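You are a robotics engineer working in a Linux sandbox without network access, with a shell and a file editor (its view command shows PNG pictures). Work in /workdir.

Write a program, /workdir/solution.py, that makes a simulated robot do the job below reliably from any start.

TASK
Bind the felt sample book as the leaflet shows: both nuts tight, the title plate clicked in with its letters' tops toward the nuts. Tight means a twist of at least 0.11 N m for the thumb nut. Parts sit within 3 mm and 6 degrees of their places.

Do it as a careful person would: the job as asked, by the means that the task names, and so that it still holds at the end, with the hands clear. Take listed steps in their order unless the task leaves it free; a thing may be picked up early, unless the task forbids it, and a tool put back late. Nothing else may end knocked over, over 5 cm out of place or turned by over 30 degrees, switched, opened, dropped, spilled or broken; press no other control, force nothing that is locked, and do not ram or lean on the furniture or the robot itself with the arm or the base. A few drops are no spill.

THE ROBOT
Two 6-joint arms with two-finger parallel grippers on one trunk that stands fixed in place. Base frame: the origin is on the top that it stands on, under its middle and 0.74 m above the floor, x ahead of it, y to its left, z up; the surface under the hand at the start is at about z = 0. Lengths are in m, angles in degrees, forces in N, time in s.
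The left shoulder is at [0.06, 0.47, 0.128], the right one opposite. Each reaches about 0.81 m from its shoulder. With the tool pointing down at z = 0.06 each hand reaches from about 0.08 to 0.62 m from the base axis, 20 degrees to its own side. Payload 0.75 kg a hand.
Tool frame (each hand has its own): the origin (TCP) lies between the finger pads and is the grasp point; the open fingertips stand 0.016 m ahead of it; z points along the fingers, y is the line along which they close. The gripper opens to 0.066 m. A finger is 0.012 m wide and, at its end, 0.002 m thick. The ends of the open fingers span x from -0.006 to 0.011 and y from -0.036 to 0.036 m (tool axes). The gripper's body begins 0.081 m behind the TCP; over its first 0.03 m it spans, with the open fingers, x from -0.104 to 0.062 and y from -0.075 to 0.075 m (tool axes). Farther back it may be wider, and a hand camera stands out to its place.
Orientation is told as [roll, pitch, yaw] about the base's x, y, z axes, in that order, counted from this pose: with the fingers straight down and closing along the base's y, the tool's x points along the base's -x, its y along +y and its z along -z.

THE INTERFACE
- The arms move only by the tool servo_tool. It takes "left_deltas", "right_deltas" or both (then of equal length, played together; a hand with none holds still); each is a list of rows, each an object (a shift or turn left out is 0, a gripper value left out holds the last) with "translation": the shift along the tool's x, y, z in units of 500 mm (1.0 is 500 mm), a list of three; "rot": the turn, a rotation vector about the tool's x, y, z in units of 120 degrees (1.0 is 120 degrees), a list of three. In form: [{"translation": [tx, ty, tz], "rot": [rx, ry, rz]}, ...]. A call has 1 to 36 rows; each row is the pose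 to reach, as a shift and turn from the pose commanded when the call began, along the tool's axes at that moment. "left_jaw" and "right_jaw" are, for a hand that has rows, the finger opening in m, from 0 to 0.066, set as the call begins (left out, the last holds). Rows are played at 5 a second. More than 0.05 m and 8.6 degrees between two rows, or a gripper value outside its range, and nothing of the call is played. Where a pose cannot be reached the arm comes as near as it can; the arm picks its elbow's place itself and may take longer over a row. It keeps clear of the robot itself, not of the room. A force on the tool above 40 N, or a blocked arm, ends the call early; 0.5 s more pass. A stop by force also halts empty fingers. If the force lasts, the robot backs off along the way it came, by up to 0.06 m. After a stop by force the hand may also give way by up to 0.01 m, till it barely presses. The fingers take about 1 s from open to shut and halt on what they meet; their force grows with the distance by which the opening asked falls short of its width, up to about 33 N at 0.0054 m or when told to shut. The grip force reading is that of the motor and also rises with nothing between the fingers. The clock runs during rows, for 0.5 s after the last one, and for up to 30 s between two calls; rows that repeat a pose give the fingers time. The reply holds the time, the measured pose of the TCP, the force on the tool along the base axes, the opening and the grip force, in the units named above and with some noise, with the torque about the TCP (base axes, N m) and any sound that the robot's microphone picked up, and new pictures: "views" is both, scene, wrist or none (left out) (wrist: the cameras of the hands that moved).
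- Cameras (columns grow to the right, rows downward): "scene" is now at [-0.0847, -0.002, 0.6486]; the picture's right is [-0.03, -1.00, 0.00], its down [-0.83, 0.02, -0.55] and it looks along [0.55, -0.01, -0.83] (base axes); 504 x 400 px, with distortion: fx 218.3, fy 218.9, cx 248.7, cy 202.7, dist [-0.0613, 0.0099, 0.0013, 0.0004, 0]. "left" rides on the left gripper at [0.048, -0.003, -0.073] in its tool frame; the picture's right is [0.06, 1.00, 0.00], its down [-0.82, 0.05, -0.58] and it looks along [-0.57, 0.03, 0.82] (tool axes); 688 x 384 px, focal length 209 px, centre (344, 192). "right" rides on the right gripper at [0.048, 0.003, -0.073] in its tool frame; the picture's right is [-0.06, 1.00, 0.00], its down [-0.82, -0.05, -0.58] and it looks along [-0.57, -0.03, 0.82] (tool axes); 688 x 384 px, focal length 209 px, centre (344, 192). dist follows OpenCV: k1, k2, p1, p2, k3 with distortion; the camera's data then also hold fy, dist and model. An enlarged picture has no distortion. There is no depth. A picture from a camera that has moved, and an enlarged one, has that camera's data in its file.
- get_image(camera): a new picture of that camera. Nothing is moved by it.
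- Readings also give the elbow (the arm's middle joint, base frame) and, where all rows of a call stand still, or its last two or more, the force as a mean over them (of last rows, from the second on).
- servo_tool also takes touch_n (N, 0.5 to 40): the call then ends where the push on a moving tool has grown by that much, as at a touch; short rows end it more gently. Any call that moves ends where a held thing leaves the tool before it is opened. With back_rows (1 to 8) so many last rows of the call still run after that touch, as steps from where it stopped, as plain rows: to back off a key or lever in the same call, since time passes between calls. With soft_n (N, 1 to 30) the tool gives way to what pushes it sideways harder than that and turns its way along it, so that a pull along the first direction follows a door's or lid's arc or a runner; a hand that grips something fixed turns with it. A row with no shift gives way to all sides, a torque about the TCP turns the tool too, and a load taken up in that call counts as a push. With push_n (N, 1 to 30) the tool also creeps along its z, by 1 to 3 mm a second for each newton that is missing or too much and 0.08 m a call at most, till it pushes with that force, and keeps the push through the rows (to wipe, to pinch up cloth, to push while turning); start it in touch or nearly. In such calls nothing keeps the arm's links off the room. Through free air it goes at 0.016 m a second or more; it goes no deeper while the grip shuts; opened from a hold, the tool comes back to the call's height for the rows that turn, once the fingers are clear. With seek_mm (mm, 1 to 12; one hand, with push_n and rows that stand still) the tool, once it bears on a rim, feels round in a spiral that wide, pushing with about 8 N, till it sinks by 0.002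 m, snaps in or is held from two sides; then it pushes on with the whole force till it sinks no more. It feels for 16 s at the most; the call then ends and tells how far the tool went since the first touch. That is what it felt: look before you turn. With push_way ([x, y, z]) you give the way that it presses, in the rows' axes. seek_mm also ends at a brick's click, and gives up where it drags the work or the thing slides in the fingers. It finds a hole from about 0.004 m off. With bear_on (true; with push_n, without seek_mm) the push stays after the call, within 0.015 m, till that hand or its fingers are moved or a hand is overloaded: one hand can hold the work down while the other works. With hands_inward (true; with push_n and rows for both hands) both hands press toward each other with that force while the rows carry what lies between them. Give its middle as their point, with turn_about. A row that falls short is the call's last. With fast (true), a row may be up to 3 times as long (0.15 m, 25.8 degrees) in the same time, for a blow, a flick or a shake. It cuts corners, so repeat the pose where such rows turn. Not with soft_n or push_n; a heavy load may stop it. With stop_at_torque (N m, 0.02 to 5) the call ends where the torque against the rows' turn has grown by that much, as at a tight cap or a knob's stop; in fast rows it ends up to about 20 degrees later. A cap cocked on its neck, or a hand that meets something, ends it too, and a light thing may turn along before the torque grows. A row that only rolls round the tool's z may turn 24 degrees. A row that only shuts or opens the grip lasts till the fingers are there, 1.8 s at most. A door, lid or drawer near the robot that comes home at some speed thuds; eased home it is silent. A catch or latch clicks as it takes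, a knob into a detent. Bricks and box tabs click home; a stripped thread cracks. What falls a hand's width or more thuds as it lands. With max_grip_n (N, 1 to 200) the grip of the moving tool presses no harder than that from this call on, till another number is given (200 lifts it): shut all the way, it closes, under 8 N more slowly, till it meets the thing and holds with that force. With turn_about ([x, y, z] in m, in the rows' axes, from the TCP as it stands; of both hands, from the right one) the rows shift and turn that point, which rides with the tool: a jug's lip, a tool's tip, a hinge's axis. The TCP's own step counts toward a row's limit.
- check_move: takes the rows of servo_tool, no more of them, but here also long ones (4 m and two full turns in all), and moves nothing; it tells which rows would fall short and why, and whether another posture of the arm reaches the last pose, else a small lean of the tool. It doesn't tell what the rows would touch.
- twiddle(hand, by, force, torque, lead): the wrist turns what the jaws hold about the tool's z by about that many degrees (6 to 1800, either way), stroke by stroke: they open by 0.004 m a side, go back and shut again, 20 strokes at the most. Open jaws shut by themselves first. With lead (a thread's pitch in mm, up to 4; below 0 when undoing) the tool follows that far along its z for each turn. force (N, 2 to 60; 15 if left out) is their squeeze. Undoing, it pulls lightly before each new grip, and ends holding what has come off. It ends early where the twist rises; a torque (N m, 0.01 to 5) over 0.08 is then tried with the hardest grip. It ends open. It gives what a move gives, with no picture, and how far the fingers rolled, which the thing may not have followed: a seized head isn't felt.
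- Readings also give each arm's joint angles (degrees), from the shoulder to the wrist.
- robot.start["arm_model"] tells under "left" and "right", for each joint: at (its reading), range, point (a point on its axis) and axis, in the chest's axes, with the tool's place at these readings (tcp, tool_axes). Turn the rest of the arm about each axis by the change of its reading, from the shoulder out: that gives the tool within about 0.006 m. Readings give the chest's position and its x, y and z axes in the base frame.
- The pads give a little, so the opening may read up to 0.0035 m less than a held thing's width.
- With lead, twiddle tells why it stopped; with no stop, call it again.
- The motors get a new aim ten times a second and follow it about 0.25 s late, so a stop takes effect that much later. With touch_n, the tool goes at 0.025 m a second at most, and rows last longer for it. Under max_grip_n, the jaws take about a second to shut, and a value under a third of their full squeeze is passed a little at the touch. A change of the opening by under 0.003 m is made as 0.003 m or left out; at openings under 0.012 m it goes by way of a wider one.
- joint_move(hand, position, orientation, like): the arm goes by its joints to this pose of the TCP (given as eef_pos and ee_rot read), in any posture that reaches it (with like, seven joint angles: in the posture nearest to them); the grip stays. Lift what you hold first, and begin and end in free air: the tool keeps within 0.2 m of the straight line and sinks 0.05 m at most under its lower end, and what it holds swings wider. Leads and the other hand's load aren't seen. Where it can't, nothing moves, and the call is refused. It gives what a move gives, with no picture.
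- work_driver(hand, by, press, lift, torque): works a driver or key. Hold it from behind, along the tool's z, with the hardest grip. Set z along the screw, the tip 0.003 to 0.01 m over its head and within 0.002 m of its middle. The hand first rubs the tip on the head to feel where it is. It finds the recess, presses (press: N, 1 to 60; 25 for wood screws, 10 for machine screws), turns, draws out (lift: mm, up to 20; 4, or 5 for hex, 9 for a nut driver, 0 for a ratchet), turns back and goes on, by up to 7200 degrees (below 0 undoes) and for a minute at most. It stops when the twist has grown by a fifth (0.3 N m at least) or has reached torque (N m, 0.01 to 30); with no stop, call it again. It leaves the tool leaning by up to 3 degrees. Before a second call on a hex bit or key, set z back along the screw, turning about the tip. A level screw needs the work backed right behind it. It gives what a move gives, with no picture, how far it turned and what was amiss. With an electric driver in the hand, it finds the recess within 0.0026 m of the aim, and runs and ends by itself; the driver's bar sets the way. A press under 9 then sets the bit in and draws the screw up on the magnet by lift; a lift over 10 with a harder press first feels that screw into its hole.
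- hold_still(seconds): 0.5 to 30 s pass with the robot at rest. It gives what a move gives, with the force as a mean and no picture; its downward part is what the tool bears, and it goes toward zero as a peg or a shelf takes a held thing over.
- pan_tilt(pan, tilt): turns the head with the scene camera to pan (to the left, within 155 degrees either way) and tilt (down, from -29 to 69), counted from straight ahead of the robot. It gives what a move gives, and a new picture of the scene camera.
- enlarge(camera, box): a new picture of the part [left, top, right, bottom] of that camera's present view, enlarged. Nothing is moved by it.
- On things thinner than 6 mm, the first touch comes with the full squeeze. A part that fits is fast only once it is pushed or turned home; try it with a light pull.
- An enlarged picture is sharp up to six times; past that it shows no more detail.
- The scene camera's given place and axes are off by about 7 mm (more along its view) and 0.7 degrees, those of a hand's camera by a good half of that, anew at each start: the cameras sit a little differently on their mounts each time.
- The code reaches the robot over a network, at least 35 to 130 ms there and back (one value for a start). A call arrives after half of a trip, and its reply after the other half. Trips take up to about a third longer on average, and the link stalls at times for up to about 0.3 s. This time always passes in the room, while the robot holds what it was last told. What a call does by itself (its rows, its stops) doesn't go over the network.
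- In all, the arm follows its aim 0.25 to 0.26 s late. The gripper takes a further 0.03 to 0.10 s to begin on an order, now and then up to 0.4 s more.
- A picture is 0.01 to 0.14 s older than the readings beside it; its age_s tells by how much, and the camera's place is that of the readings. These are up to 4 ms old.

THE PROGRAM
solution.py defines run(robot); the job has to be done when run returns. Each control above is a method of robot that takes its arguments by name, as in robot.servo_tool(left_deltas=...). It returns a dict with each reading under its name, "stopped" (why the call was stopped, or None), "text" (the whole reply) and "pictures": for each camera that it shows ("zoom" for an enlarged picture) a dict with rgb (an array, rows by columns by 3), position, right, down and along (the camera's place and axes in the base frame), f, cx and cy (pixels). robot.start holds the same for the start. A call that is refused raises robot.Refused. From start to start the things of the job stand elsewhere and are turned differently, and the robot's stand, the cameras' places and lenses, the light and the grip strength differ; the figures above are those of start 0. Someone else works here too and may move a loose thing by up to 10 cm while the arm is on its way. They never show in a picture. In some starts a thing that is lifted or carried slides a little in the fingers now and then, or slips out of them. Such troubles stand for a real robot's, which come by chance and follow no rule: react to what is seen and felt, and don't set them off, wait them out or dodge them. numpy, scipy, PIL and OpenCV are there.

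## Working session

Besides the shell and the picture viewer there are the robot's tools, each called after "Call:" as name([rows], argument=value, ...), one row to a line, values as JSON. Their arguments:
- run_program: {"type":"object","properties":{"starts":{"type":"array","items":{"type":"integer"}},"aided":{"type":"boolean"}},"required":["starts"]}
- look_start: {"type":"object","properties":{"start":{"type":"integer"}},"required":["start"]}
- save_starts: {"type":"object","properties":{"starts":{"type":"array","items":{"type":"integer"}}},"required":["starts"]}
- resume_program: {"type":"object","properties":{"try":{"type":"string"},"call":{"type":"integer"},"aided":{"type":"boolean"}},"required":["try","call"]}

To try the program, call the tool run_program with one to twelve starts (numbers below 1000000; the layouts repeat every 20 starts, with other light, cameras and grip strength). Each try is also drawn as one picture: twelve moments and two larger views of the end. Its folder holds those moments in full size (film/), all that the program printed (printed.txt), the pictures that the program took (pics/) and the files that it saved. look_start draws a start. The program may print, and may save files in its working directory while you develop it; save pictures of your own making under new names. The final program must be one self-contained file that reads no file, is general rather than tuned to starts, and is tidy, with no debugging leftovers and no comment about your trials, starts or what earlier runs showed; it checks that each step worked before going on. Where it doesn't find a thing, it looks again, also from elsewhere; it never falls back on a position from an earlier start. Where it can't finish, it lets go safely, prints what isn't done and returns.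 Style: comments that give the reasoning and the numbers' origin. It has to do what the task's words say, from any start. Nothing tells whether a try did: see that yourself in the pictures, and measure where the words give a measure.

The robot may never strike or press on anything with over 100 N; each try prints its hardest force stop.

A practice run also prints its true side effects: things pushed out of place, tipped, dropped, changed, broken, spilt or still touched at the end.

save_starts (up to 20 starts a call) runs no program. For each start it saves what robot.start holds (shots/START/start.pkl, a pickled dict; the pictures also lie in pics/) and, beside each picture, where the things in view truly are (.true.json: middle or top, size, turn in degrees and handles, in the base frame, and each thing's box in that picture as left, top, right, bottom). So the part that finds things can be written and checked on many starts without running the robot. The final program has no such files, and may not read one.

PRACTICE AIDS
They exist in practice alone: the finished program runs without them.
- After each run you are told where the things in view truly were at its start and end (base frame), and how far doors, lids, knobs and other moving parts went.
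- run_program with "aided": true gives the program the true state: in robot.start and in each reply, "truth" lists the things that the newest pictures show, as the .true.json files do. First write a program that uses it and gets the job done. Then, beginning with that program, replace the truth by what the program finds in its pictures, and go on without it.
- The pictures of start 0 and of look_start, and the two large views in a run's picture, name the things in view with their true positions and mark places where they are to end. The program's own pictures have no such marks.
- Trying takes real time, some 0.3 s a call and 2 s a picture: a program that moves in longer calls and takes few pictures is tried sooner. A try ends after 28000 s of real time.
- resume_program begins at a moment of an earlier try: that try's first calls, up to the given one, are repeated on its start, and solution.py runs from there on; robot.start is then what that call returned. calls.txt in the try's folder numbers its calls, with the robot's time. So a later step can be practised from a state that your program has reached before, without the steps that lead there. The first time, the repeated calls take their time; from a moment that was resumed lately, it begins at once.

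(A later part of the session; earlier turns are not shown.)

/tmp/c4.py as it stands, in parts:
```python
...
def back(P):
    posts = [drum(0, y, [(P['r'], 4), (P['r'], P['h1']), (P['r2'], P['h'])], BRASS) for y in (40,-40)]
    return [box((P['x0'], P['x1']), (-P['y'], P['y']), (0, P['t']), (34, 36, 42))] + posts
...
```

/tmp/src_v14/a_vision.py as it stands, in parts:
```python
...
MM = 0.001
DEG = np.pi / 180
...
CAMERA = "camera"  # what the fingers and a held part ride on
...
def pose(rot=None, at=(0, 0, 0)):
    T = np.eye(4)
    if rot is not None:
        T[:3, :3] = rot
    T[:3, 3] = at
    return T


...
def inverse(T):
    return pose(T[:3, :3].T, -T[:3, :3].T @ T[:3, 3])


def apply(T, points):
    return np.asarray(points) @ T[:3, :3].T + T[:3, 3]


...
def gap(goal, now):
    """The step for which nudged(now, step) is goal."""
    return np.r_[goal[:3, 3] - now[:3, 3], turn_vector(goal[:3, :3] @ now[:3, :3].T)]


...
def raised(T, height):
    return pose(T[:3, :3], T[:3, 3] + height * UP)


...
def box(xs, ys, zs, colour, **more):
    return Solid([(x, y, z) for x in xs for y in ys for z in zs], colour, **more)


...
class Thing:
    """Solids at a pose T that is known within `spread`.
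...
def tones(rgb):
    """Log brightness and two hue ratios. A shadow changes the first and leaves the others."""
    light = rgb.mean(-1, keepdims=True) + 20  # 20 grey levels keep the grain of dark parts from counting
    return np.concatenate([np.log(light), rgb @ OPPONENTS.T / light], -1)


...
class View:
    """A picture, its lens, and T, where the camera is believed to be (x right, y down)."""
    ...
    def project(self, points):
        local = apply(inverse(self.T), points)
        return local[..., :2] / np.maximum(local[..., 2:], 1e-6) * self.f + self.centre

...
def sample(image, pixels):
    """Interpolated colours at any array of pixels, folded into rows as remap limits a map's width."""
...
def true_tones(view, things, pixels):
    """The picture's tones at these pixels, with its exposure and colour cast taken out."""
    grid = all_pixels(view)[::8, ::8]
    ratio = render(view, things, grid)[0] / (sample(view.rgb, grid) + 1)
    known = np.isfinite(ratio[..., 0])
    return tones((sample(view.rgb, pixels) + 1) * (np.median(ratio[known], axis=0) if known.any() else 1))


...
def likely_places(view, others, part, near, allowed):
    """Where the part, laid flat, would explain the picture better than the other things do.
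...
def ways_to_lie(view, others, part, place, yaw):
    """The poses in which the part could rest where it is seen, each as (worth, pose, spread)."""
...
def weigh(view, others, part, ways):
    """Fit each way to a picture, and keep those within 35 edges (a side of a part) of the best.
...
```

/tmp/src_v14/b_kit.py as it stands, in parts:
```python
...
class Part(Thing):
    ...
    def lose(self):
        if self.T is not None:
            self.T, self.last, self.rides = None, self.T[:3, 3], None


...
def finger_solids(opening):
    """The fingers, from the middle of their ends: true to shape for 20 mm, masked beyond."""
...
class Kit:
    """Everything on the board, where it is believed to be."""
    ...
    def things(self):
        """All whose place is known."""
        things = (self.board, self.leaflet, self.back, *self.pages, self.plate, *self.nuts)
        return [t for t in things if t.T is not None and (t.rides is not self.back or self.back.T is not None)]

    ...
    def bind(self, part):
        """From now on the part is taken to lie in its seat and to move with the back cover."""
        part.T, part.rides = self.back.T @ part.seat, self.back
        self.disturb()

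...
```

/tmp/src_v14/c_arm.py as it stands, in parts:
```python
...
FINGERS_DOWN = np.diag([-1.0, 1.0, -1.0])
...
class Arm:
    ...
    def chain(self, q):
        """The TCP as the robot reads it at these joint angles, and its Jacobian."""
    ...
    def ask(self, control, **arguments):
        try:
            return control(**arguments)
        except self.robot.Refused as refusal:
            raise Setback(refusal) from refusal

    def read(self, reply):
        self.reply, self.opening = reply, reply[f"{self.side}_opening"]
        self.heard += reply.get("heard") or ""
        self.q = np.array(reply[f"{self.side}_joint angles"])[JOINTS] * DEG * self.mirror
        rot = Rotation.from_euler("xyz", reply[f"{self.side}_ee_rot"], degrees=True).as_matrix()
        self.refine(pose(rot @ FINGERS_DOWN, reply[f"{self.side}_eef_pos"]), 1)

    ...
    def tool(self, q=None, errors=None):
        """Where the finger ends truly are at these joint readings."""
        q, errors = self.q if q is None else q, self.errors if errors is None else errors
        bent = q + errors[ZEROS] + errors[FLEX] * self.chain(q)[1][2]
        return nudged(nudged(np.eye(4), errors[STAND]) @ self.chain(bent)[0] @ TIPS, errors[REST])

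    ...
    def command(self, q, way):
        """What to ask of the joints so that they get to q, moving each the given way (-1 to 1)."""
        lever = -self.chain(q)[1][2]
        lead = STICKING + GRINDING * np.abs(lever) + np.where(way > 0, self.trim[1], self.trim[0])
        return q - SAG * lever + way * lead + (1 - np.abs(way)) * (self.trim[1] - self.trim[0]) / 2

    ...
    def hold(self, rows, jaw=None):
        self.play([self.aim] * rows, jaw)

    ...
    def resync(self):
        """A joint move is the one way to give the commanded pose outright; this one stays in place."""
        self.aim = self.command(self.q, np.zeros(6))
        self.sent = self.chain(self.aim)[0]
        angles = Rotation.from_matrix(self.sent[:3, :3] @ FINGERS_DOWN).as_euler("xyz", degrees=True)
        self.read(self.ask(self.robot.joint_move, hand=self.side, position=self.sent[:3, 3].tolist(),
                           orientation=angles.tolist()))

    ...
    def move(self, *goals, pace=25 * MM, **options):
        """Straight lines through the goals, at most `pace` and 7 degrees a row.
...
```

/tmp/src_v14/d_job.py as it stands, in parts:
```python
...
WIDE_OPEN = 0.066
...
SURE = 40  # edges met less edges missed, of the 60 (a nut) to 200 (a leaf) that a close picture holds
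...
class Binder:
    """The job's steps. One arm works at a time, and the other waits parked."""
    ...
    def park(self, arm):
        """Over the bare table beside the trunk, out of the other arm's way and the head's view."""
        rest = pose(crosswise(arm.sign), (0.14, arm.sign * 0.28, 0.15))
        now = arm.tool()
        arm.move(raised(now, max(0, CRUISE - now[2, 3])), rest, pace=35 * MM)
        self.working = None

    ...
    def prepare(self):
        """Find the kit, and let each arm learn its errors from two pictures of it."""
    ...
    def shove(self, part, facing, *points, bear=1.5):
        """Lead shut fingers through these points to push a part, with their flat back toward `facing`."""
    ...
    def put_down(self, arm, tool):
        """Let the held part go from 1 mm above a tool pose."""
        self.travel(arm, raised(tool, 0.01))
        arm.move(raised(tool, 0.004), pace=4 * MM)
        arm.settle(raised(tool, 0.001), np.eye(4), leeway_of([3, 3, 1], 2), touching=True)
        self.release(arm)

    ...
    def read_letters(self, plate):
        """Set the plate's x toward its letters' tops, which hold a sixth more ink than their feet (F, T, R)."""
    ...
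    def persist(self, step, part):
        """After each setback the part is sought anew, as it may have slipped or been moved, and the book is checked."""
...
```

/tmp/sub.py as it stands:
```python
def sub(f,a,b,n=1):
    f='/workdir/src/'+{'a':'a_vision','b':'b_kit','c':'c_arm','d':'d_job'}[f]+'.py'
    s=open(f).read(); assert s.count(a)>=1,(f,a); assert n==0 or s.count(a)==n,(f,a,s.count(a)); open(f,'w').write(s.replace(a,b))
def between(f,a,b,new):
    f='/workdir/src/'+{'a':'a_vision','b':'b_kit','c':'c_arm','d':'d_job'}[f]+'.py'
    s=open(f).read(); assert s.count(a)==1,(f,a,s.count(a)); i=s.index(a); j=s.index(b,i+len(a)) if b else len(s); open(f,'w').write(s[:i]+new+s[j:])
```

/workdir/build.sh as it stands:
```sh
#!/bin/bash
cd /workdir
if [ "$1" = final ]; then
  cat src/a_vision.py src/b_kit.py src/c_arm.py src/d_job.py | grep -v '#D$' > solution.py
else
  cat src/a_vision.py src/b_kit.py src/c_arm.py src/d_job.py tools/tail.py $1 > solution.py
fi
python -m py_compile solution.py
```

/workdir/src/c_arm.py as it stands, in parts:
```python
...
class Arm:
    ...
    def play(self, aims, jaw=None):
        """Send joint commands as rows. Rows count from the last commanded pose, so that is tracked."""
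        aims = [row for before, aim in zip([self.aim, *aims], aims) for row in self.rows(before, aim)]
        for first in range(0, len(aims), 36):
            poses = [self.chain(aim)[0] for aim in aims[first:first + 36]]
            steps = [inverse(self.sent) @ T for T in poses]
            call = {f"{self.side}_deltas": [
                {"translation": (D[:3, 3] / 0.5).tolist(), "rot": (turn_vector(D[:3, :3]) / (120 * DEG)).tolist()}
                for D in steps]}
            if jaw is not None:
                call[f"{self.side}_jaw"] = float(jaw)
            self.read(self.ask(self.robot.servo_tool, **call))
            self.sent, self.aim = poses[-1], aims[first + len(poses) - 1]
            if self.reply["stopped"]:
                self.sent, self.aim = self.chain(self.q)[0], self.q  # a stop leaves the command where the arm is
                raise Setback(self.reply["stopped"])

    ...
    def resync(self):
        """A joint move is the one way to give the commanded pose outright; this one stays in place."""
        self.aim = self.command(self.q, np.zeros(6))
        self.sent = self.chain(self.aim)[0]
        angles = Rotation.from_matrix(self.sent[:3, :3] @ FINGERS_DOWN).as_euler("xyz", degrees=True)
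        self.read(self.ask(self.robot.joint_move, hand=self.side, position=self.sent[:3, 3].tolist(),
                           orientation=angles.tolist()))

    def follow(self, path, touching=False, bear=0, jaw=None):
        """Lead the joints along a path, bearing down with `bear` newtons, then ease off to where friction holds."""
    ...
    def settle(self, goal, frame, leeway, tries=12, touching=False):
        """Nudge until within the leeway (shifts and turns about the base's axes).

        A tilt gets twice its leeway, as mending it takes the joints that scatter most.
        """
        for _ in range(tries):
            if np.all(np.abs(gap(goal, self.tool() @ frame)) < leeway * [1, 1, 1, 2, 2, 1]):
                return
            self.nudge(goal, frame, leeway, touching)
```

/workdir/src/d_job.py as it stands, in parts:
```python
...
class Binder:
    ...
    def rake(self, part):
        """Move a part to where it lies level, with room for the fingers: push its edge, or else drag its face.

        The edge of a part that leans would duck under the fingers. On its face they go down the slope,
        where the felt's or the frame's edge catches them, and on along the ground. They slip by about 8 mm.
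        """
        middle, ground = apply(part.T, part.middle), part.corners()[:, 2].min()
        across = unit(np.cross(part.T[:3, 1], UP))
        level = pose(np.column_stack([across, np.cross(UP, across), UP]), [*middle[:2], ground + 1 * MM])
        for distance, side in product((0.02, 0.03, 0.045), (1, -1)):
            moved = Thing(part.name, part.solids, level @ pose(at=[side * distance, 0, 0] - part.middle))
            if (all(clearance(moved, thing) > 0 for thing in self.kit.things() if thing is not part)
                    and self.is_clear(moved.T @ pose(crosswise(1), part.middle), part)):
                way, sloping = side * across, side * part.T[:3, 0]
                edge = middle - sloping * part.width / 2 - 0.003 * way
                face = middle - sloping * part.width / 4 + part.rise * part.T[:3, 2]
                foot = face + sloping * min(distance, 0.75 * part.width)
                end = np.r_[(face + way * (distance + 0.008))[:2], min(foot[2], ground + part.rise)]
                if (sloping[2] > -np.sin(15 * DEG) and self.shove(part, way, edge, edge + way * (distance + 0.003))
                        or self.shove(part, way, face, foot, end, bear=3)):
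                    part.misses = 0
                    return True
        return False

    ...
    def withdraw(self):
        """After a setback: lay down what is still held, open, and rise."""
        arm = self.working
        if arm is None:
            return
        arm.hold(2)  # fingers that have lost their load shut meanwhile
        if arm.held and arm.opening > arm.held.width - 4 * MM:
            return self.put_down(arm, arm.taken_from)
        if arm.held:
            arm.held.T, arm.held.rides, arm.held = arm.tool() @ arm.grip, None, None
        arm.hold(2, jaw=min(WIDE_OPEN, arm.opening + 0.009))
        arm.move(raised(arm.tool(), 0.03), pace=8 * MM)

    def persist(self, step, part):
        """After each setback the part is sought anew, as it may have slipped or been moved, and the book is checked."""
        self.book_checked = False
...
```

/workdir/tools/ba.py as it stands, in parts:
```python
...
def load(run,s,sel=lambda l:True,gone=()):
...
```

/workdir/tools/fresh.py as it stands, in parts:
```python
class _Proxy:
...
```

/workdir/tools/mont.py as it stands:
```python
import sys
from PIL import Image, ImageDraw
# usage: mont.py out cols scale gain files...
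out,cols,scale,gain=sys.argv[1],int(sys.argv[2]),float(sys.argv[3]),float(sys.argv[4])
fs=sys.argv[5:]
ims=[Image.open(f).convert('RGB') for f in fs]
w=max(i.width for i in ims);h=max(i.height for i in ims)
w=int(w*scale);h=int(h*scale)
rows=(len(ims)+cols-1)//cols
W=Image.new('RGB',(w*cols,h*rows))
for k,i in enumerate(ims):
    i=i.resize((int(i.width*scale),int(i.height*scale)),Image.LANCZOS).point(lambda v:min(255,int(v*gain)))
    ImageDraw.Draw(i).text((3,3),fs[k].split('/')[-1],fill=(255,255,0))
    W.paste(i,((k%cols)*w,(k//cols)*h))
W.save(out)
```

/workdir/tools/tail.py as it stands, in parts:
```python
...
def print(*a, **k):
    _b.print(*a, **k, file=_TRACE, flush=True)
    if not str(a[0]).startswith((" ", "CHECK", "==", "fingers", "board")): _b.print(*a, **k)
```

```bash
cd /workdir && cat > /tmp/e.py <<'EOF'
exec(open('/tmp/sub.py').read())
sub('c', '''        self.aim = self.command(self.q, np.zeros(6))
        self.sent = self.chain(self.aim)[0]
        angles = Rotation.from_matrix(self.sent[:3, :3] @ FINGERS_DOWN).as_euler("xyz", degrees=True)
        self.read(self.ask(self.robot.joint_move, hand=self.side, position=self.sent[:3, 3].tolist(),
                           orientation=angles.tolist()))
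''', '''        aim = self.command(self.q, np.zeros(6))
        T = self.chain(aim)[0]
        angles = Rotation.from_matrix(T[:3, :3] @ FINGERS_DOWN).as_euler("xyz", degrees=True)
        self.read(self.ask(self.robot.joint_move, hand=self.side, position=T[:3, 3].tolist(),
                           orientation=angles.tolist(), like=self.reply[f"{self.side}_joint angles"]))
        self.sent, self.aim = T, aim
''')
sub('c', '''                self.sent, self.aim = self.chain(self.q)[0], self.q  # a stop leaves the command where the arm is
''', '''                self.sent, self.aim = self.chain(self.q)[0], self.q  # a stop leaves the command about there
''')
sub('c', '''        A tilt gets twice its leeway, as mending it takes the joints that scatter most.
        """
        for _ in range(tries):
            if np.all(np.abs(gap(goal, self.tool() @ frame)) < leeway * [1, 1, 1, 2, 2, 1]):
''', '''        A tilt gets twice its leeway, as mending it takes the joints that scatter most. When the tries
        run out, the leeway grows threefold in six more, so as to end on a good step and not on a chance one.
        """
        for growth in np.r_[np.ones(tries - 1), np.linspace(1, 3, 7)]:
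            if np.all(np.abs(gap(goal, self.tool() @ frame)) < growth * leeway * [1, 1, 1, 2, 2, 1]):
''')
sub('d', '''            return self.put_down(arm, arm.taken_from)
        if arm.held:
            arm.held.T, arm.held.rides, arm.held = arm.tool() @ arm.grip, None, None
        arm.hold(2, jaw=min(WIDE_OPEN, arm.opening + 0.009))
        arm.move(raised(arm.tool(), 0.03), pace=8 * MM)
''', '''            self.put_down(arm, arm.taken_from)
        else:
            if arm.held:
                arm.held.T, arm.held.rides, arm.held = arm.tool() @ arm.grip, None, None
            arm.hold(2, jaw=min(WIDE_OPEN, arm.opening + 0.009))
            arm.move(raised(arm.tool(), 0.03), pace=8 * MM, touching=True)
        arm.resync()  # after a stop the arm sags, by about 5 mm, below the pose that its rows count from
''')
sub('d', '''        for distance, side in product((0.02, 0.03, 0.045), (1, -1)):
''', '''        inward = np.copysign(1, across @ (self.kit.board.T[:3, 3] - middle))
        for distance, side in product((0.02, 0.03, 0.045), (inward, -inward)):
''')
EOF
python /tmp/e.py; cat > /tmp/x.py <<'EOF'
exec(open('/workdir/tools/fresh.py').read().split('def _snap')[0])
def _run(robot):
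    b = Binder(_Proxy(robot, _pickle.load(open('/workdir/shots/249/start.pkl', 'rb'))))
    for a in b.arms:
        a.read(robot.start); a.resync()
    a = b.arms[1]; a.hold(2, jaw=0.034); a.move(raised(a.tool(), 0.06))
    _find_kit = b.find_kit
    def find_kit():
        kit = _find_kit()
        for p in kit.pages: kit.bind(p)
        for n, y in zip(kit.nuts, (40, -40)):
            n.seat = pose(at=np.array([0, y, 33]) * MM); kit.bind(n)
        return kit
    b.find_kit = find_kit
    b.find, real = (lambda p: True), b.find
    b.prepare()
    del b.find_kit, b.find; b.checkpoint("prepared")
    p = b.kit.plate
    b.read_letters(p)
    edge = apply(p.T, [-0.013, 0, 0.001]); way = p.T[:3, 0]
    b.shove(p, way, edge, edge + way * 0.028)
    print("TRUTH", [t for t in robot.get_image(camera=b.working.side).get("truth", []) if "plate" in str(t)])
    b.checkpoint("shoved")
    p.lose()
    b.persist(b.add_plate, p)
    b.park(b.working)
EOF
./build.sh /tmp/x.py
```

```text
(no output)
```

Call:
resume_program(try="071_start249", call=909, aided=true)

```text
start 249: the program ran to its end; ended at 2341 s after 536 calls; force stops 0; side effects: none; picture: runs/074_start249/film.png
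truly, at the start (base frame, m): green sample leaf middle [0.275, 0.164, 0.022], turned -90.0 degrees; spacer strip middle [0.275, 0.325, 0.022], turned -90.0 degrees; blue sample leaf middle [0.455, -0.186, 0.022], turned -90.0 degrees; spacer strip middle [0.365, 0.325, 0.022], turned -90.0 degrees; red sample leaf middle [0.455, 0.164, 0.022], turned -90.0 degrees; spacer strip middle [0.455, 0.325, 0.022], turned -90.0 degrees; yellow sample leaf middle [0.275, -0.186, 0.022], turned -90.0 degrees; spacer strip middle [0.275, -0.345, 0.022], turned -90.0 degrees; pink sample leaf middle [0.365, 0.164, 0.022], turned -90.0 degrees; spacer strip middle [0.365, -0.345, 0.022], turned -90.0 degrees; front cover middle [0.365, -0.181, 0.023], turned -90.0 degrees; thumb nut middle [0.5, -0.034, 0.019], turned 167.0 degrees; thumb nut middle [0.432, -0.089, 0.019], turned -44.0 degrees; title plate middle [0.465, -0.01, 0.023], turned -90.0 degrees; back cover middle [0.305, -0.01, 0.033], turned -90.0 degrees; sample book kit board middle [0.365, -0.01, 0.01], turned -90.0 degrees
truly, at the end (base frame, m): green sample leaf middle [0.306, -0.011, 0.021], turned -90.0 degrees; blue sample leaf middle [0.307, -0.011, 0.026], turned -90.0 degrees; spacer strip middle [0.324, -0.01, 0.027], turned -90.0 degrees; red sample leaf middle [0.306, -0.01, 0.031], turned -89.0 degrees; yellow sample leaf middle [0.306, -0.011, 0.036], turned -90.0 degrees; spacer strip middle [0.324, -0.009, 0.037], turned -89.0 degrees; pink sample leaf middle [0.306, -0.01, 0.041], turned -90.0 degrees; spacer strip middle [0.324, -0.009, 0.042], turned 91.0 degrees; front cover middle [0.306, -0.005, 0.046], turned -90.0 degrees; thumb nut middle [0.325, -0.048, 0.054], turned 164.0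 degrees; thumb nut middle [0.324, 0.032, 0.052], turned -120.0 degrees; title plate middle [0.493, -0.005, 0.015], turned -87.0 degrees; back cover middle [0.306, -0.009, 0.035], turned -89.0 degrees; sample book kit board middle [0.365, -0.01, 0.01], turned -90.0 degrees
TRUTH [{'name': 'title plate', 'centre': [0.492, -0.004, 0.015], 'size': [0.06, 0.02, 0.006], 'yaw': -87.0, 'tilt': 0, 'foot_top_z': [0.012, 0.018]}]
title plate: the fingers missed it
title plate: no grip reaches it
title plate: no grip reaches it
title plate: no grip reaches it
title plate: no grip reaches it
title plate: no grip reaches it
title plate: no grip reaches it
title plate: no grip reaches it
title plate: no grip reaches it
title plate: no grip reaches it
title plate: no grip reaches it
title plate: no grip reaches it
title plate: it lay badly and has been moved
Traceback (most recent call last):
  File "solution.py", line 1983, in run
    _run(_Logged(robot))
    ~~~~^^^^^^^^^^^^^^^^
  File "solution.py", line 2037, in _run
    b.persist(b.add_plate, p)
    ~~~~~~~~~^^^^^^^^^^^^^^^^
  File "solution.py", line 1899, in persist
    raise Setback(f"the {part.name} " + ("is nowhere to be seen" if part.T is None else "does not go in place"))
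<run_path>.Setback: the title plate is nowhere to be seen

real 577 cpu 167
```

```bash
cd /workdir/runs/074_start249 && cat trace.txt | cut -c1-190 | sed -n '9,150p'
```

```text
  look 4 call 24 right blur 8.8 met 0.92 of 306 back cover:0/0 thumb nut:0/0 thumb nut:0/0
  ink 0.4466567 1.2363663
  look 5 call 26 right blur 1.1 met 0.79 of 116 back cover:0/0 thumb nut:0/0 thumb nut:0/0
  shoved title plate -14 15 [444.53  -1.73  20.92] [472.52  -1.    20.93] [-0.7   0.42 -2.36] [-0.4, -0.1, -0.4]
TRUTH [{'name': 'title plate', 'centre': [0.492, -0.004, 0.015], 'size': [0.06, 0.02, 0.006], 'yaw': -87.0, 'tilt': 0, 'foot_top_z': [0.012, 0.018]}]
CHECKPOINT 38 shoved
  look 6 call 41 right blur 1.3 met 0.81 of 329 back cover:0/0 thumb nut:53/67 thumb nut:0/0
  look 7 call 43 right blur 0.8 met 0.86 of 268 back cover:1/1 thumb nut:30/30 thumb nut:0/0
  look 8 call 45 right blur 1.0 met 0.95 of 501 back cover:0/2 thumb nut:22/28 thumb nut:50/50
  look 9 call 48 left blur 2.6 met 0.78 of 346 back cover:2/11 thumb nut:18/33 thumb nut:38/43
  candidate [484.09   6.6   20.  ]
  look 10 call 50 left blur 3.3 met 0.73 of 293 back cover:0/0 thumb nut:0/0 thumb nut:0/0
  ways [(56, 20), (56, 21), (56, 20), (56, 2), (54, 21), (54, 23), (54, 23), (53, 23)] [484.27   4.69  14.73]
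  look 11 call 52 left blur 3.7 met 0.79 of 291 back cover:0/0 thumb nut:0/0 thumb nut:0/0
  ways [(107, 18), (107, 19), (104, 20), (103, 18), (101, 20), (100, 19), (99, 20), (97, 21)] [484.06   4.42  15.28]
  look 12 call 54 left blur 5.1 met 0.77 of 249 back cover:0/0 thumb nut:0/0 thumb nut:0/0
  ways [(163, 15), (162, 16), (159, 15), (157, 16), (155, 15), (147, 16), (147, 17), (147, 16)] [483.93   4.39  15.49]
  look 13 call 56 left blur 3.6 met 0.90 of 346 back cover:0/0 thumb nut:0/0 thumb nut:0/0
  ink 0.41192362 0.75099814
  lay out -19.363225142460852 left [-0.49 -0.17 -0.86] [-0.49  0.17 -0.85] [443.39 173.3   22.  ]
  look 14 call 58 left blur 1.4 met 0.72 of 251 back cover:0/0 thumb nut:12/42 thumb nut:0/0
  shut 0.0 [   1.34   43.61    3.77 1000.  ]
title plate: the fingers missed it
  look 15 call 71 left blur 1.1 met 0.83 of 220 back cover:0/1 thumb nut:0/0 thumb nut:16/19
  look 16 call 74 right blur 0.9 met 0.86 of 262 back cover:1/1 thumb nut:27/29 thumb nut:0/0
  look 17 call 77 left blur 0.9 met 0.78 of 344 back cover:1/11 thumb nut:18/28 thumb nut:25/37
  candidate [484.09   6.6   20.  ]
  look 18 call 79 left blur 2.0 met 0.74 of 293 back cover:0/0 thumb nut:0/0 thumb nut:0/0
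  ways [(57, 20), (57, 20), (56, 19), (55, 24), (54, 21), (53, 23), (52, 24), (51, 4)] [484.04   4.98  15.06]
  look 19 call 81 left blur 2.9 met 0.78 of 292 back cover:0/0 thumb nut:0/0 thumb nut:0/0
  ways [(106, 18), (105, 18), (104, 18), (102, 20), (101, 19), (100, 20), (100, 20), (99, 20)] [483.89   4.41  15.48]
  look 20 call 83 left blur 3.5 met 0.77 of 241 back cover:0/0 thumb nut:0/0 thumb nut:0/0
  ways [(162, 15), (158, 16), (158, 16), (155, 15), (151, 16), (150, 16), (149, 16), (149, 16)] [483.85   4.35  15.54]
  look 21 call 86 right blur 2.0 met 0.87 of 615 back cover:22/48 thumb nut:45/58 thumb nut:69/90
  look 22 call 89 left blur 3.0 met 0.90 of 346 back cover:0/0 thumb nut:0/0 thumb nut:0/0
  ink 0.40544784 1.3280448
title plate: no grip reaches it
  look 23 call 95 left blur 0.8 met 0.84 of 213 back cover:0/1 thumb nut:0/0 thumb nut:9/14
  look 24 call 98 right blur 1.0 met 0.88 of 262 back cover:1/1 thumb nut:33/33 thumb nut:0/0
  look 25 call 101 left blur 0.9 met 0.78 of 349 back cover:3/6 thumb nut:23/34 thumb nut:23/37
  candidate [484.09   5.1   20.  ]
  look 26 call 103 left blur 1.9 met 0.74 of 294 back cover:0/0 thumb nut:0/0 thumb nut:0/0
  ways [(59, 20), (58, 19), (57, 20), (57, 20), (57, 24), (56, 20), (54, 22), (54, 25)] [484.02   5.34  15.  ]
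  look 27 call 105 left blur 2.8 met 0.79 of 289 back cover:0/0 thumb nut:0/0 thumb nut:0/0
  ways [(107, 18), (105, 18), (103, 18), (102, 18), (102, 19), (102, 19), (100, 21), (100, 20)] [483.63   4.81  15.79]
  look 28 call 107 left blur 3.3 met 0.77 of 245 back cover:0/0 thumb nut:0/0 thumb nut:0/0
  ways [(157, 15), (156, 16), (153, 16), (152, 16), (152, 16), (150, 17), (148, 16), (146, 17)] [484.37   4.43  15.19]
  look 29 call 110 right blur 1.7 met 0.86 of 598 back cover:40/66 thumb nut:46/59 thumb nut:62/89
  look 30 call 111 right blur 0.8 met 0.88 of 623 back cover:38/64 thumb nut:40/58 thumb nut:63/92
  look 31 call 112 right blur 0.6 met 0.87 of 612 back cover:34/65 thumb nut:36/54 thumb nut:64/90
  nest [True, True] [-2.27 -1.07  0.    0.    0.   -1.59]
  shut 0.0551 [ -18.28    2.72    3.7  1000.  ]
  look 32 call 122 right blur 1.3 met 0.57 of 527 back cover:0/0 thumb nut:23/40 thumb nut:10/134
  look 33 call 142 right blur 1.7 met 0.80 of 626 back cover:13/68 thumb nut:38/57 thumb nut:62/88
  look 34 call 143 right blur 0.8 met 0.82 of 637 back cover:15/69 thumb nut:40/56 thumb nut:67/93
  nest [True, True] [ 1.24 -0.1   0.    0.    0.    0.6 ]
  look 35 call 146 left blur 2.8 met 0.90 of 342 back cover:0/0 thumb nut:0/0 thumb nut:0/0
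  ink 0.41231933 0.74163514
title plate: no grip reaches it
  look 36 call 152 left blur 0.8 met 0.75 of 212 back cover:0/0 thumb nut:0/0 thumb nut:3/14
  look 37 call 155 right blur 0.9 met 0.88 of 273 back cover:1/1 thumb nut:37/39 thumb nut:0/0
  look 38 call 158 left blur 0.9 met 0.77 of 351 back cover:1/5 thumb nut:18/39 thumb nut:29/43
  candidate [484.09   5.1   20.  ]
  look 39 call 160 left blur 1.9 met 0.75 of 295 back cover:0/0 thumb nut:0/0 thumb nut:0/0
  ways [(61, 1), (57, 20), (57, 24), (57, 24), (57, 24), (56, 20), (56, 20), (56, 21)] [485.81   3.92  10.31]
  look 40 call 162 left blur 2.7 met 0.79 of 287 back cover:0/0 thumb nut:0/0 thumb nut:0/0
  ways [(105, 18), (104, 18), (103, 20), (103, 18), (102, 21), (101, 20), (101, 18), (96, 1)] [483.83   4.58  15.51]
  look 41 call 164 left blur 3.1 met 0.78 of 244 back cover:0/0 thumb nut:0/0 thumb nut:0/0
  ways [(162, 16), (158, 16), (156, 16), (152, 16), (151, 16), (149, 17), (146, 16), (140, 16)] [483.73   4.38  15.65]
  look 42 call 166 left blur 3.4 met 0.62 of 155 back cover:0/0 thumb nut:0/0 thumb nut:0/0
  ways [(194, 16), (182, 16), (174, 1)] [485.35   4.62  13.41]
  look 43 call 169 right blur 1.6 met 0.68 of 569 back cover:8/69 thumb nut:42/59 thumb nut:15/89
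  look 44 call 172 left blur 2.8 met 0.90 of 340 back cover:0/0 thumb nut:0/0 thumb nut:0/0
  ink 0.42431846 0.7618089
title plate: no grip reaches it
  look 45 call 178 left blur 0.8 met 0.85 of 208 back cover:0/0 thumb nut:0/0 thumb nut:12/13
  look 46 call 181 right blur 0.9 met 0.89 of 256 back cover:0/0 thumb nut:28/28 thumb nut:0/0
  look 47 call 184 left blur 0.8 met 0.82 of 360 back cover:3/8 thumb nut:6/28 thumb nut:30/41
  candidate [484.09   5.1   20.  ]
  look 48 call 186 left blur 1.9 met 0.74 of 296 back cover:0/0 thumb nut:0/0 thumb nut:0/0
  ways [(58, 22), (58, 22), (56, 19), (56, 4), (55, 20), (55, 20), (54, 20), (54, 23)] [482.34   5.5   18.18]
  look 49 call 188 left blur 2.7 met 0.78 of 288 back cover:0/0 thumb nut:0/0 thumb nut:0/0
  ways [(106, 19), (104, 19), (103, 18), (102, 18), (102, 19), (101, 18), (99, 20), (92, 22)] [482.04   6.03  17.79]
  look 50 call 190 left blur 3.0 met 0.78 of 245 back cover:0/0 thumb nut:0/0 thumb nut:0/0
  ways [(161, 15), (159, 16), (156, 16), (156, 16), (156, 15), (154, 16), (145, 16), (140, 17)] [483.77   4.43  15.59]
  look 51 call 193 right blur 1.5 met 0.73 of 626 back cover:17/66 thumb nut:41/55 thumb nut:14/89
  look 52 call 196 left blur 2.8 met 0.90 of 347 back cover:0/0 thumb nut:0/0 thumb nut:0/0
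  ink 0.40832186 1.3359607
title plate: no grip reaches it
  look 53 call 202 left blur 0.7 met 0.85 of 233 back cover:0/0 thumb nut:0/0 thumb nut:27/31
  look 54 call 205 right blur 0.9 met 0.91 of 253 back cover:1/1 thumb nut:25/25 thumb nut:0/0
  look 55 call 208 left blur 0.8 met 0.87 of 364 back cover:5/9 thumb nut:28/35 thumb nut:22/35
  candidate [484.09   5.1   20.  ]
  look 56 call 210 left blur 1.9 met 0.74 of 296 back cover:0/0 thumb nut:0/0 thumb nut:0/0
  ways [(60, 19), (57, 20), (54, 20), (53, 20), (53, 23), (53, 22), (52, 22), (52, 25)] [484.52   4.47  14.19]
  look 57 call 212 left blur 2.7 met 0.80 of 286 back cover:0/0 thumb nut:0/0 thumb nut:0/0
  ways [(107, 18), (105, 18), (102, 18), (101, 18), (101, 19), (101, 20), (99, 20), (99, 19)] [484.5    4.19  14.7 ]
  look 58 call 214 left blur 2.9 met 0.77 of 241 back cover:0/0 thumb nut:0/0 thumb nut:0/0
  ways [(160, 15), (158, 15), (157, 15), (156, 15), (150, 16), (150, 16), (145, 16), (144, 16)] [483.91   4.43  15.48]
  look 59 call 217 right blur 1.5 met 0.71 of 618 back cover:3/68 thumb nut:40/57 thumb nut:18/90
  look 60 call 220 left blur 2.7 met 0.90 of 346 back cover:0/0 thumb nut:0/0 thumb nut:0/0
  ink 0.41297516 1.3413354
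title plate: no grip reaches it
  look 61 call 226 left blur 0.7 met 0.85 of 232 back cover:0/1 thumb nut:0/0 thumb nut:28/30
  look 62 call 229 right blur 0.9 met 0.91 of 265 back cover:1/1 thumb nut:26/26 thumb nut:0/0
  look 63 call 232 left blur 0.8 met 0.82 of 355 back cover:1/8 thumb nut:22/32 thumb nut:24/41
  candidate [484.09   5.1   20.  ]
  look 64 call 234 left blur 1.9 met 0.74 of 297 back cover:0/0 thumb nut:0/0 thumb nut:0/0
  ways [(59, 19), (57, 19), (57, 20), (57, 24), (56, 20), (53, 24), (52, 26), (50, 0)] [484.77   4.24  13.73]
  look 65 call 236 left blur 2.7 met 0.79 of 293 back cover:0/0 thumb nut:0/0 thumb nut:0/0
  ways [(108, 18), (104, 18), (103, 18), (102, 18), (102, 19), (97, 20), (93, 21), (93, 21)] [484.61   3.68  14.6 ]
  look 66 call 238 left blur 2.9 met 0.75 of 240 back cover:0/0 thumb nut:0/0 thumb nut:0/0
  ways [(165, 15), (159, 15), (157, 15), (153, 15), (151, 16), (143, 16), (143, 17), (142, 17)] [484.48   4.56  15.09]
  look 67 call 241 right blur 1.5 met 0.74 of 627 back cover:21/66 thumb nut:42/54 thumb nut:11/89
  look 68 call 244 left blur 2.7 met 0.90 of 343 back cover:0/0 thumb nut:0/0 thumb nut:0/0
  ink 0.42164746 0.74693584
title plate: no grip reaches it
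  look 69 call 250 left blur 0.8 met 0.84 of 229 back cover:0/0 thumb nut:0/0 thumb nut:22/27
  look 70 call 253 right blur 0.9 met 0.91 of 280 back cover:0/0 thumb nut:41/41 thumb nut:0/0
  look 71 call 256 left blur 0.8 met 0.87 of 358 back cover:6/10 thumb nut:23/30 thumb nut:21/33
  candidate [484.09   5.1   20.  ]
  look 72 call 258 left blur 1.8 met 0.73 of 292 back cover:0/0 thumb nut:0/0 thumb nut:0/0
  ways [(57, 20), (56, 19), (56, 24), (55, 20), (54, 20), (53, 24), (53, 25), (53, 25)] [484.12   4.78  14.87]
  look 73 call 260 left blur 2.7 met 0.80 of 292 back cover:0/0 thumb nut:0/0 thumb nut:0/0
  ways [(106, 18), (105, 18), (102, 20), (101, 18), (101, 20), (101, 20), (99, 20), (97, 18)] [484.1    4.35  15.19]
  look 74 call 262 left blur 2.9 met 0.77 of 240 back cover:0/0 thumb nut:0/0 thumb nut:0/0
  ways [(163, 15), (159, 15), (154, 16), (154, 15), (151, 16), (150, 16), (150, 15), (147, 16)] [483.99   4.51  15.43]
  look 75 call 265 right blur 1.5 met 0.70 of 641 back cover:4/69 thumb nut:43/60 thumb nut:9/90
  look 76 call 268 left blur 2.7 met 0.91 of 342 back cover:0/0 thumb nut:0/0 thumb nut:0/0
  ink 0.41520643 1.3608028
title plate: no grip reaches it
  look 77 call 274 left blur 0.7 met 0.85 of 216 back cover:0/0 thumb nut:0/0 thumb nut:15/17
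  look 78 call 277 right blur 0.9 met 0.86 of 256 back cover:0/0 thumb nut:15/25 thumb nut:0/0
  look 79 call 280 left blur 0.8 met 0.80 of 343 back cover:1/7 thumb nut:0/23 thumb nut:25/38
  candidate [484.09   5.1   20.  ]
  look 80 call 282 left blur 1.8 met 0.74 of 296 back cover:0/0 thumb nut:0/0 thumb nut:0/0
  ways [(58, 18), (58, 17), (56, 20), (56, 22), (55, 20), (54, 4), (53, 23), (53, 24)] [484.64   4.23  13.91]
  look 81 call 284 left blur 2.6 met 0.80 of 291 back cover:0/0 thumb nut:0/0 thumb nut:0/0
  ways [(108, 18), (107, 17), (104, 19), (103, 18), (103, 18), (100, 20), (98, 20), (97, 20)] [484.66   3.88  14.47]
  look 82 call 286 left blur 2.8 met 0.76 of 244 back cover:0/0 thumb nut:0/0 thumb nut:0/0
  ways [(164, 15), (157, 15), (157, 15), (155, 16), (149, 15), (145, 16), (144, 17), (143, 16)] [484.63   4.57  14.97]
  look 83 call 289 right blur 1.5 met 0.72 of 630 back cover:3/67 thumb nut:48/61 thumb nut:14/89
```

```bash
cd /workdir/runs/074_start249 && python /workdir/tools/mont.py /tmp/m.png 2 0.8 0.75 look004.jpg look010.jpg look011.jpg look012.jpg look013.jpg look014.jpg
```

```text
(no output)
```

View /tmp/m.png

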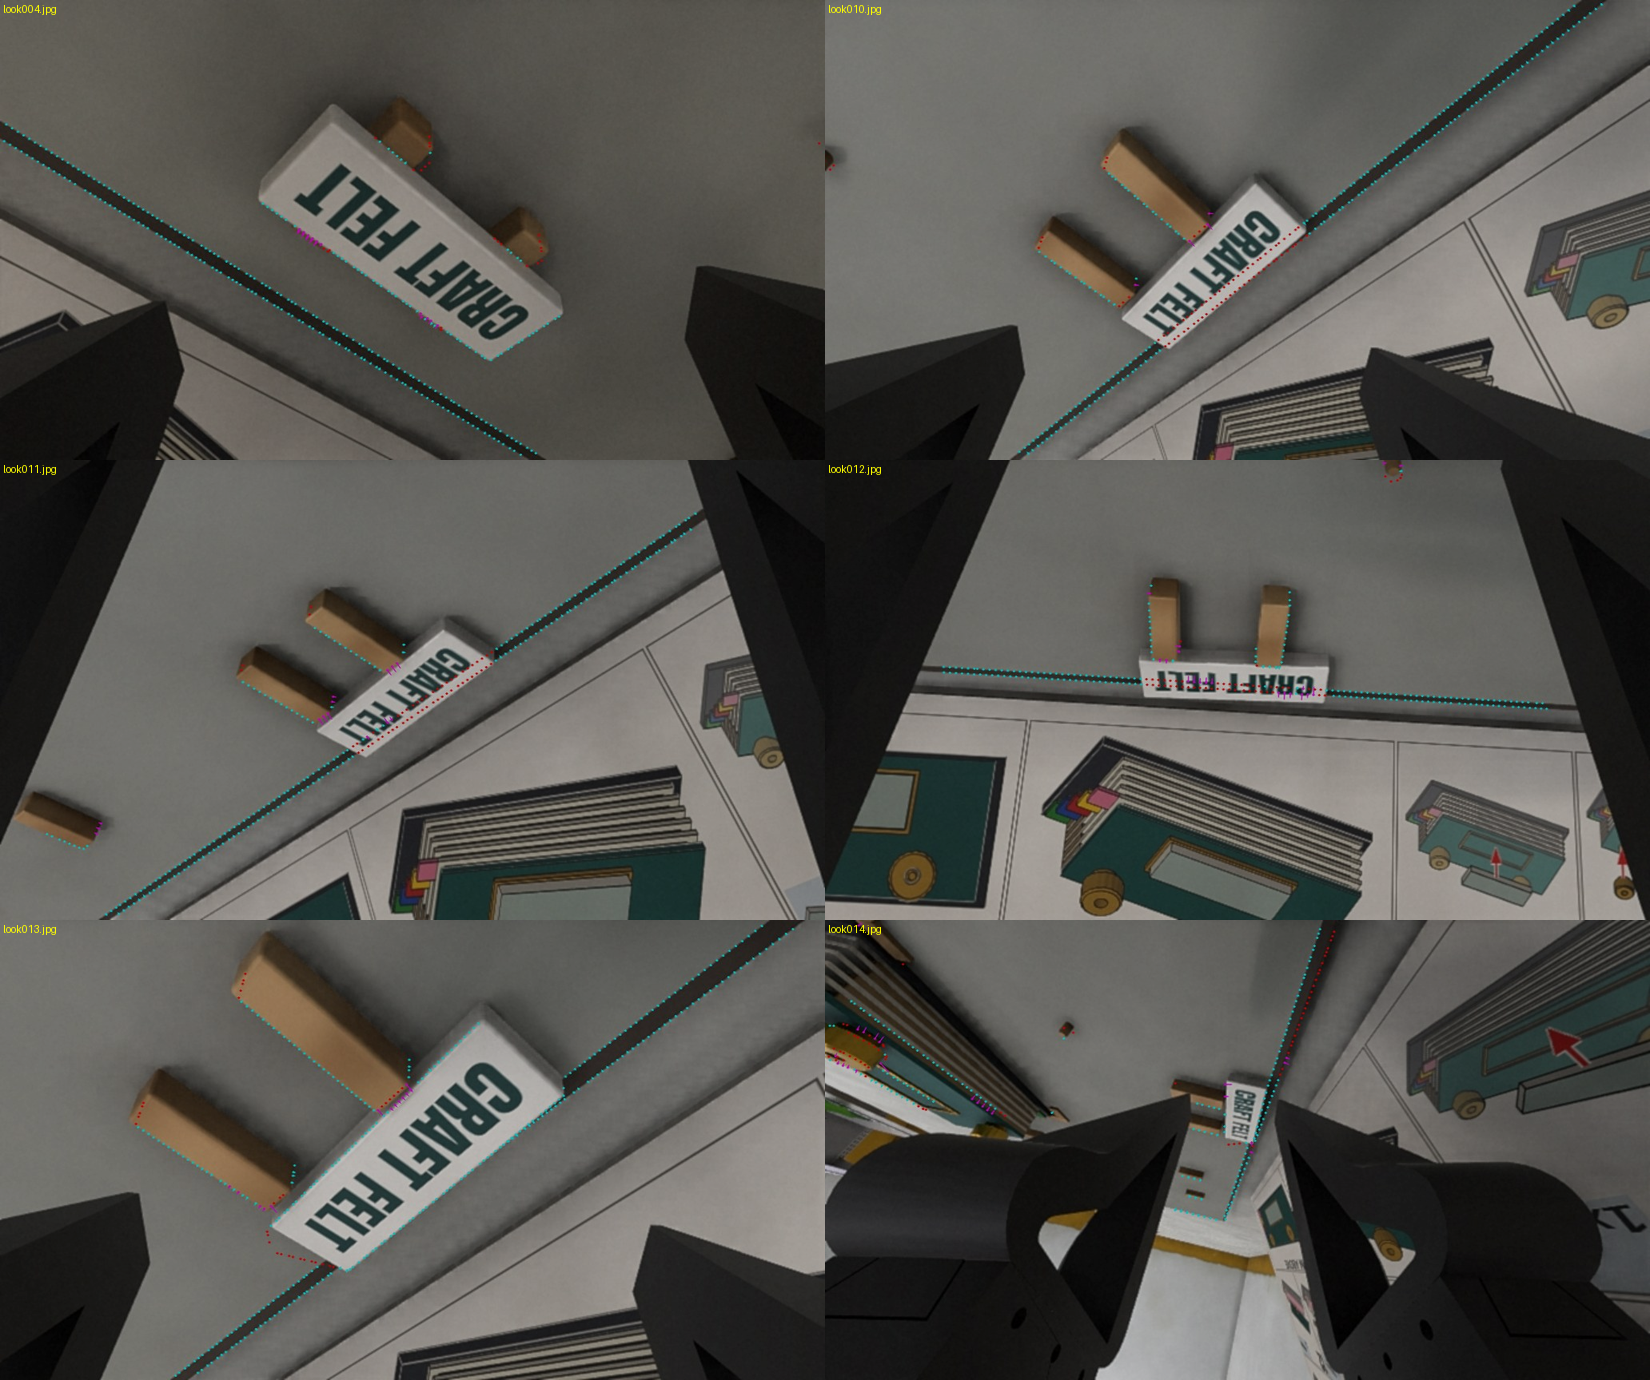

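```bash
cd /workdir && cat > tools/plate.py <<'EOF'
import pickle, glob, json, sys, numpy as np
from PIL import Image
src = ''.join(open(f'/workdir/src/{f}.py').read() for f in ('a_vision', 'b_kit', 'c_arm', 'd_job'))
exec(src); np.set_printoptions(suppress=True, precision=2, linewidth=200)
def load(run):
    L = pickle.load(open(f'/workdir/runs/{run}/log.pkl', 'rb'))
    calls = [k + 1 for k, c in enumerate(L['log']) if c and c[0] in ('get_image', 'enlarge', 'pan_tilt')]
    files = sorted(glob.glob(f'/workdir/runs/{run}/pics/*.png'), key=lambda f: int(f.split('/')[-1].split('_')[0]))[-len(calls):]
    return L, dict(zip(calls, files))
def view_of(L, files, n):
    k = L['looks'][n]; f = files[k['call']]
    p = json.load(open(f[:-4] + '.json')); p['rgb'] = np.array(Image.open(f).convert('RGB'))
    return View(p, k['T']), k
def scene(k):
    kit = Kit(k['things']['board']); kit.back.T = k['things']['back cover']
    for p in kit.pages: kit.bind(p)
    for n, T in zip(kit.nuts, k['nuts']): n.T = T
    kit.plate.T = None
    return kit, kit.things() + [Thing('fingers', finger_solids(k['opening']), k['tool'], rides=CAMERA)]
def model(w=10.3, l=30.5, z=5.3, body=True):
    c = (135, 135, 132)
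    return [box((-10.3, 10.3), (-30.5, 30.5), (0, 5.3), c)] + ([box((-w, w), (-l, l), (z, z + 0.02), c)] if w else [])
EOF
cat > /tmp/p1.py <<'EOF'
exec(open('/workdir/tools/plate.py').read())
L, files = load('074_start249')
for w in (0, 10.3):
  for first in (10, 18, 39):
    ways = []
    for n in range(first, first + 3):
        v, k = view_of(L, files, n); kit, others = scene(k); p = kit.plate; p.solids = model(w)
        ways = weigh(v, others, p, ways)
        if not ways or ways[0][0] < SURE:
            places = likely_places(v, others, p, np.array([0.484, 0.006, 0.02]), kit.within)
            ways = weigh(v, others, p, ways_to_lie(v, others, p, *places[0]))
        print(w, n, [(int(a), int(np.arccos(T[2, 2]) / DEG)) for a, T, _ in ways[:10]], (inverse(kit.board.T) @ ways[0][1])[:3, 3] / MM)
EOF
python /tmp/p1.py
```

```text
Traceback (most recent call last):
  File "/tmp/p1.py", line 11, in <module>
    ways = weigh(v, others, p, ways_to_lie(v, others, p, *places[0]))
                                                          ~~~~~~^^^
IndexError: list index out of range
```

```bash
cd /workdir && cat > /tmp/p0.py <<'EOF'
exec(open('/workdir/tools/plate.py').read())
L, files = load('074_start249')
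print(len(files), len(glob.glob('runs/074_start249/pics/*.png')), [(L['looks'][n]['call'], L['looks'][n]['f'], files[L['looks'][n]['call']][-14:], json.load(open(files[L['looks'][n]['call']][:-4] + '.json'))['f']) for n in range(14)])
EOF
python /tmp/p0.py; ls runs/074_start249/pics/*.png | xargs -n1 basename | sort -n | head -22 | tr '\n' ' '
```

```text
170 170 [(12, 208.6, 's/982_left.png', 208.6), (14, 208.6, 's/984_left.png', 208.6), (19, 208.6, '/989_right.png', 208.6), (21, 208.6, '/991_right.png', 208.6), (24, 623.9, 's/994_zoom.png', 623.9), (26, 208.6, '/996_right.png', 208.6), (41, 208.6, '1011_right.png', 208.6), (43, 208.6, '1014_right.png', 208.6), (45, 208.6, '1016_right.png', 208.6), (48, 208.6, '/1019_left.png', 208.6), (50, 432.2, '/1021_zoom.png', 432.2), (52, 625.7, '/1023_zoom.png', 625.7), (54, 625.7, '/1025_zoom.png', 625.7), (56, 625.7, '/1027_zoom.png', 625.7)]
980_zoom.png 982_left.png 984_left.png 987_zoom.png 989_right.png 991_right.png 994_zoom.png 996_right.png 1008_right.png 1011_right.png 1014_right.png 1016_right.png 1019_left.png 1021_zoom.png 1023_zoom.png 1025_zoom.png 1027_zoom.png 1029_left.png 1042_left.png 1045_right.png 1049_left.png 1051_zoom.png 
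```

```bash
cd /workdir && sed -i "s/^exec(src);/src = src.replace('    while len(found) < 3 and', '    global BEST; BEST = best.max()\\\\n    while len(found) < 3 and')\nexec(src);/" tools/plate.py && cat > /tmp/p1.py <<'EOF'
exec(open('/workdir/tools/plate.py').read())
L, files = load('074_start249')
for n in (6, 7, 8, 9, 10, 11, 12, 13, 15, 16, 17, 18):
    v, k = view_of(L, files, n); kit, others = scene(k); p = kit.plate
    pl = likely_places(v, others, p, np.array([0.484, 0.006, 0.02]), kit.within)
    c = v.project(np.array([[0.4855, 0.028, 0.018], [0.45, 0.03, 0.012], [0.47, 0.05, 0.012]]))
    print(n, k['side'], '%.2f' % BEST, [a / MM for a, _ in pl], sample(v.rgb, c).mean(-1), np.exp(true_tones(v, others, c)[:, 0]) - 20)
EOF
python /tmp/p1.py
```

```text
6 right 0.91 [] [86.49 67.97 72.77] [87.99 69.27 74.11]
7 right 0.68 [] [75.52 63.79 65.5 ] [81.29 68.69 70.51]
8 right 0.15 [] [68.68 71.1  74.64] [74.71 77.17 80.96]
9 left 1.70 [array([484.75,   5.25,  20.  ])] [122.92  84.85  86.1 ] [125.58  86.98  88.24]
10 left 1.00 [] [146.28  90.09  78.75] [131.    81.    70.92]
11 left 0.71 [] [121.65  84.26  87.15] [112.47  78.16  80.81]
12 left 0.98 [] [120.75  86.6   90.23] [113.12  81.36  84.73]
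13 left 1.32 [array([483.25,   5.25,  20.  ])] [150.82  84.    75.81] [139.2   77.92  70.42]
15 left 1.10 [] [97.32 77.69 77.65] [100.19  80.14  80.11]
16 right 0.70 [] [79.85 63.59 66.73] [85.75 68.42 71.77]
17 left 1.71 [array([484.75,   5.25,  20.  ])] [86.01 88.79 88.6 ] [84.33 86.97 86.78]
18 left 0.92 [] [145.77  89.64  81.65] [128.67  79.45  72.44]
```

```bash
cd /workdir && cat > /tmp/p0.py <<'EOF'
exec(open('/workdir/tools/plate.py').read())
for run in ['074_start249'] + [r[5:] for r in sorted(glob.glob('runs/062_*'))]:
    L, files = load(run)
    t = open(f'runs/{run}/trace.txt').read().split('\n')
    n = [int(t[i - 1].split()[1]) for i, l in enumerate(t) if l.startswith('  ink')][0]
    v, k = view_of(L, files, n); kit, others = scene(k); T = k['things']['title plate']
    face = np.array([(x, y, 5.3) for y in np.arange(-26, 26, 0.25) for x in np.arange(-6, 6.1, 0.25)]) * MM
    px = v.project(apply(T, face)); rgb = sample(v.rgb, px); tt = true_tones(v, others, px)
    o = np.argsort(rgb.mean(-1)); lo, hi = o[:len(o) // 4], o[-len(o) // 4:]
    p = kit.plate; pl = likely_places(v, others, p, T[:3, 3], kit.within)
    print(run, 'ink', np.median(tt[lo], 0), 'white', np.median(tt[hi], 0), 'score %.2f' % BEST, 'at', (inverse(kit.board.T) @ T)[:3, 3] / MM)
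print(tones(np.array([[20, 54, 52.], [25, 50, 50], [135, 135, 132], [78, 78, 76]])))
EOF
python /tmp/p0.py
```

```text
074_start249 ink [ 3.99 -0.25 -0.15] white [ 5.05  0.02 -0.  ] score 2.61 at [99.56  0.   19.93]
062_start220 ink [ 4.04 -0.22 -0.12] white [5.04 0.02 0.01] score 2.90 at [100.14  -1.1   20.02]
062_start221 ink [ 4.01 -0.28 -0.15] white [5.06 0.01 0.01] score 2.80 at [100.48   0.26  19.63]
062_start222 ink [ 3.99 -0.25 -0.14] white [5.03 0.01 0.  ] score 2.72 at [100.66   0.08  19.66]
062_start223 ink [ 4.04 -0.26 -0.16] white [5.05 0.01 0.  ] score 2.78 at [100.83  -1.09  18.91]
062_start224 ink [ 3.98 -0.22 -0.12] white [5.03 0.01 0.01] score 1.69 at [100.17  -0.13  19.69]
062_start225 ink [ 4.   -0.27 -0.16] white [5.04 0.   0.01] score 2.64 at [100.46   0.44  19.63]
062_start226 ink [ 3.99 -0.25 -0.14] white [5.03 0.02 0.02] score 2.17 at [100.1   -0.02  19.89]
062_start227 ink [ 4.04 -0.24 -0.14] white [5.02 0.01 0.02] score 2.50 at [100.49   0.32  19.76]
062_start228 ink [ 3.99 -0.24 -0.14] white [5.02 0.01 0.01] score 2.69 at [100.41  -0.25  19.69]
062_start229 ink [ 3.97 -0.28 -0.15] white [5.03 0.   0.01] score 2.69 at [100.36   0.37  19.73]
062_start230 ink [ 3.88 -0.32 -0.19] white [5.05 0.   0.01] score 2.31 at [100.73  -0.33  18.52]
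062_start231 ink [ 4.   -0.22 -0.13] white [ 5.06  0.01 -0.  ] score 1.65 at [100.09   0.07  19.97]
[[ 4.13 -0.55 -0.27]
 [ 4.12 -0.41 -0.22]
 [ 5.04  0.    0.02]
 [ 4.58  0.    0.02]]
```

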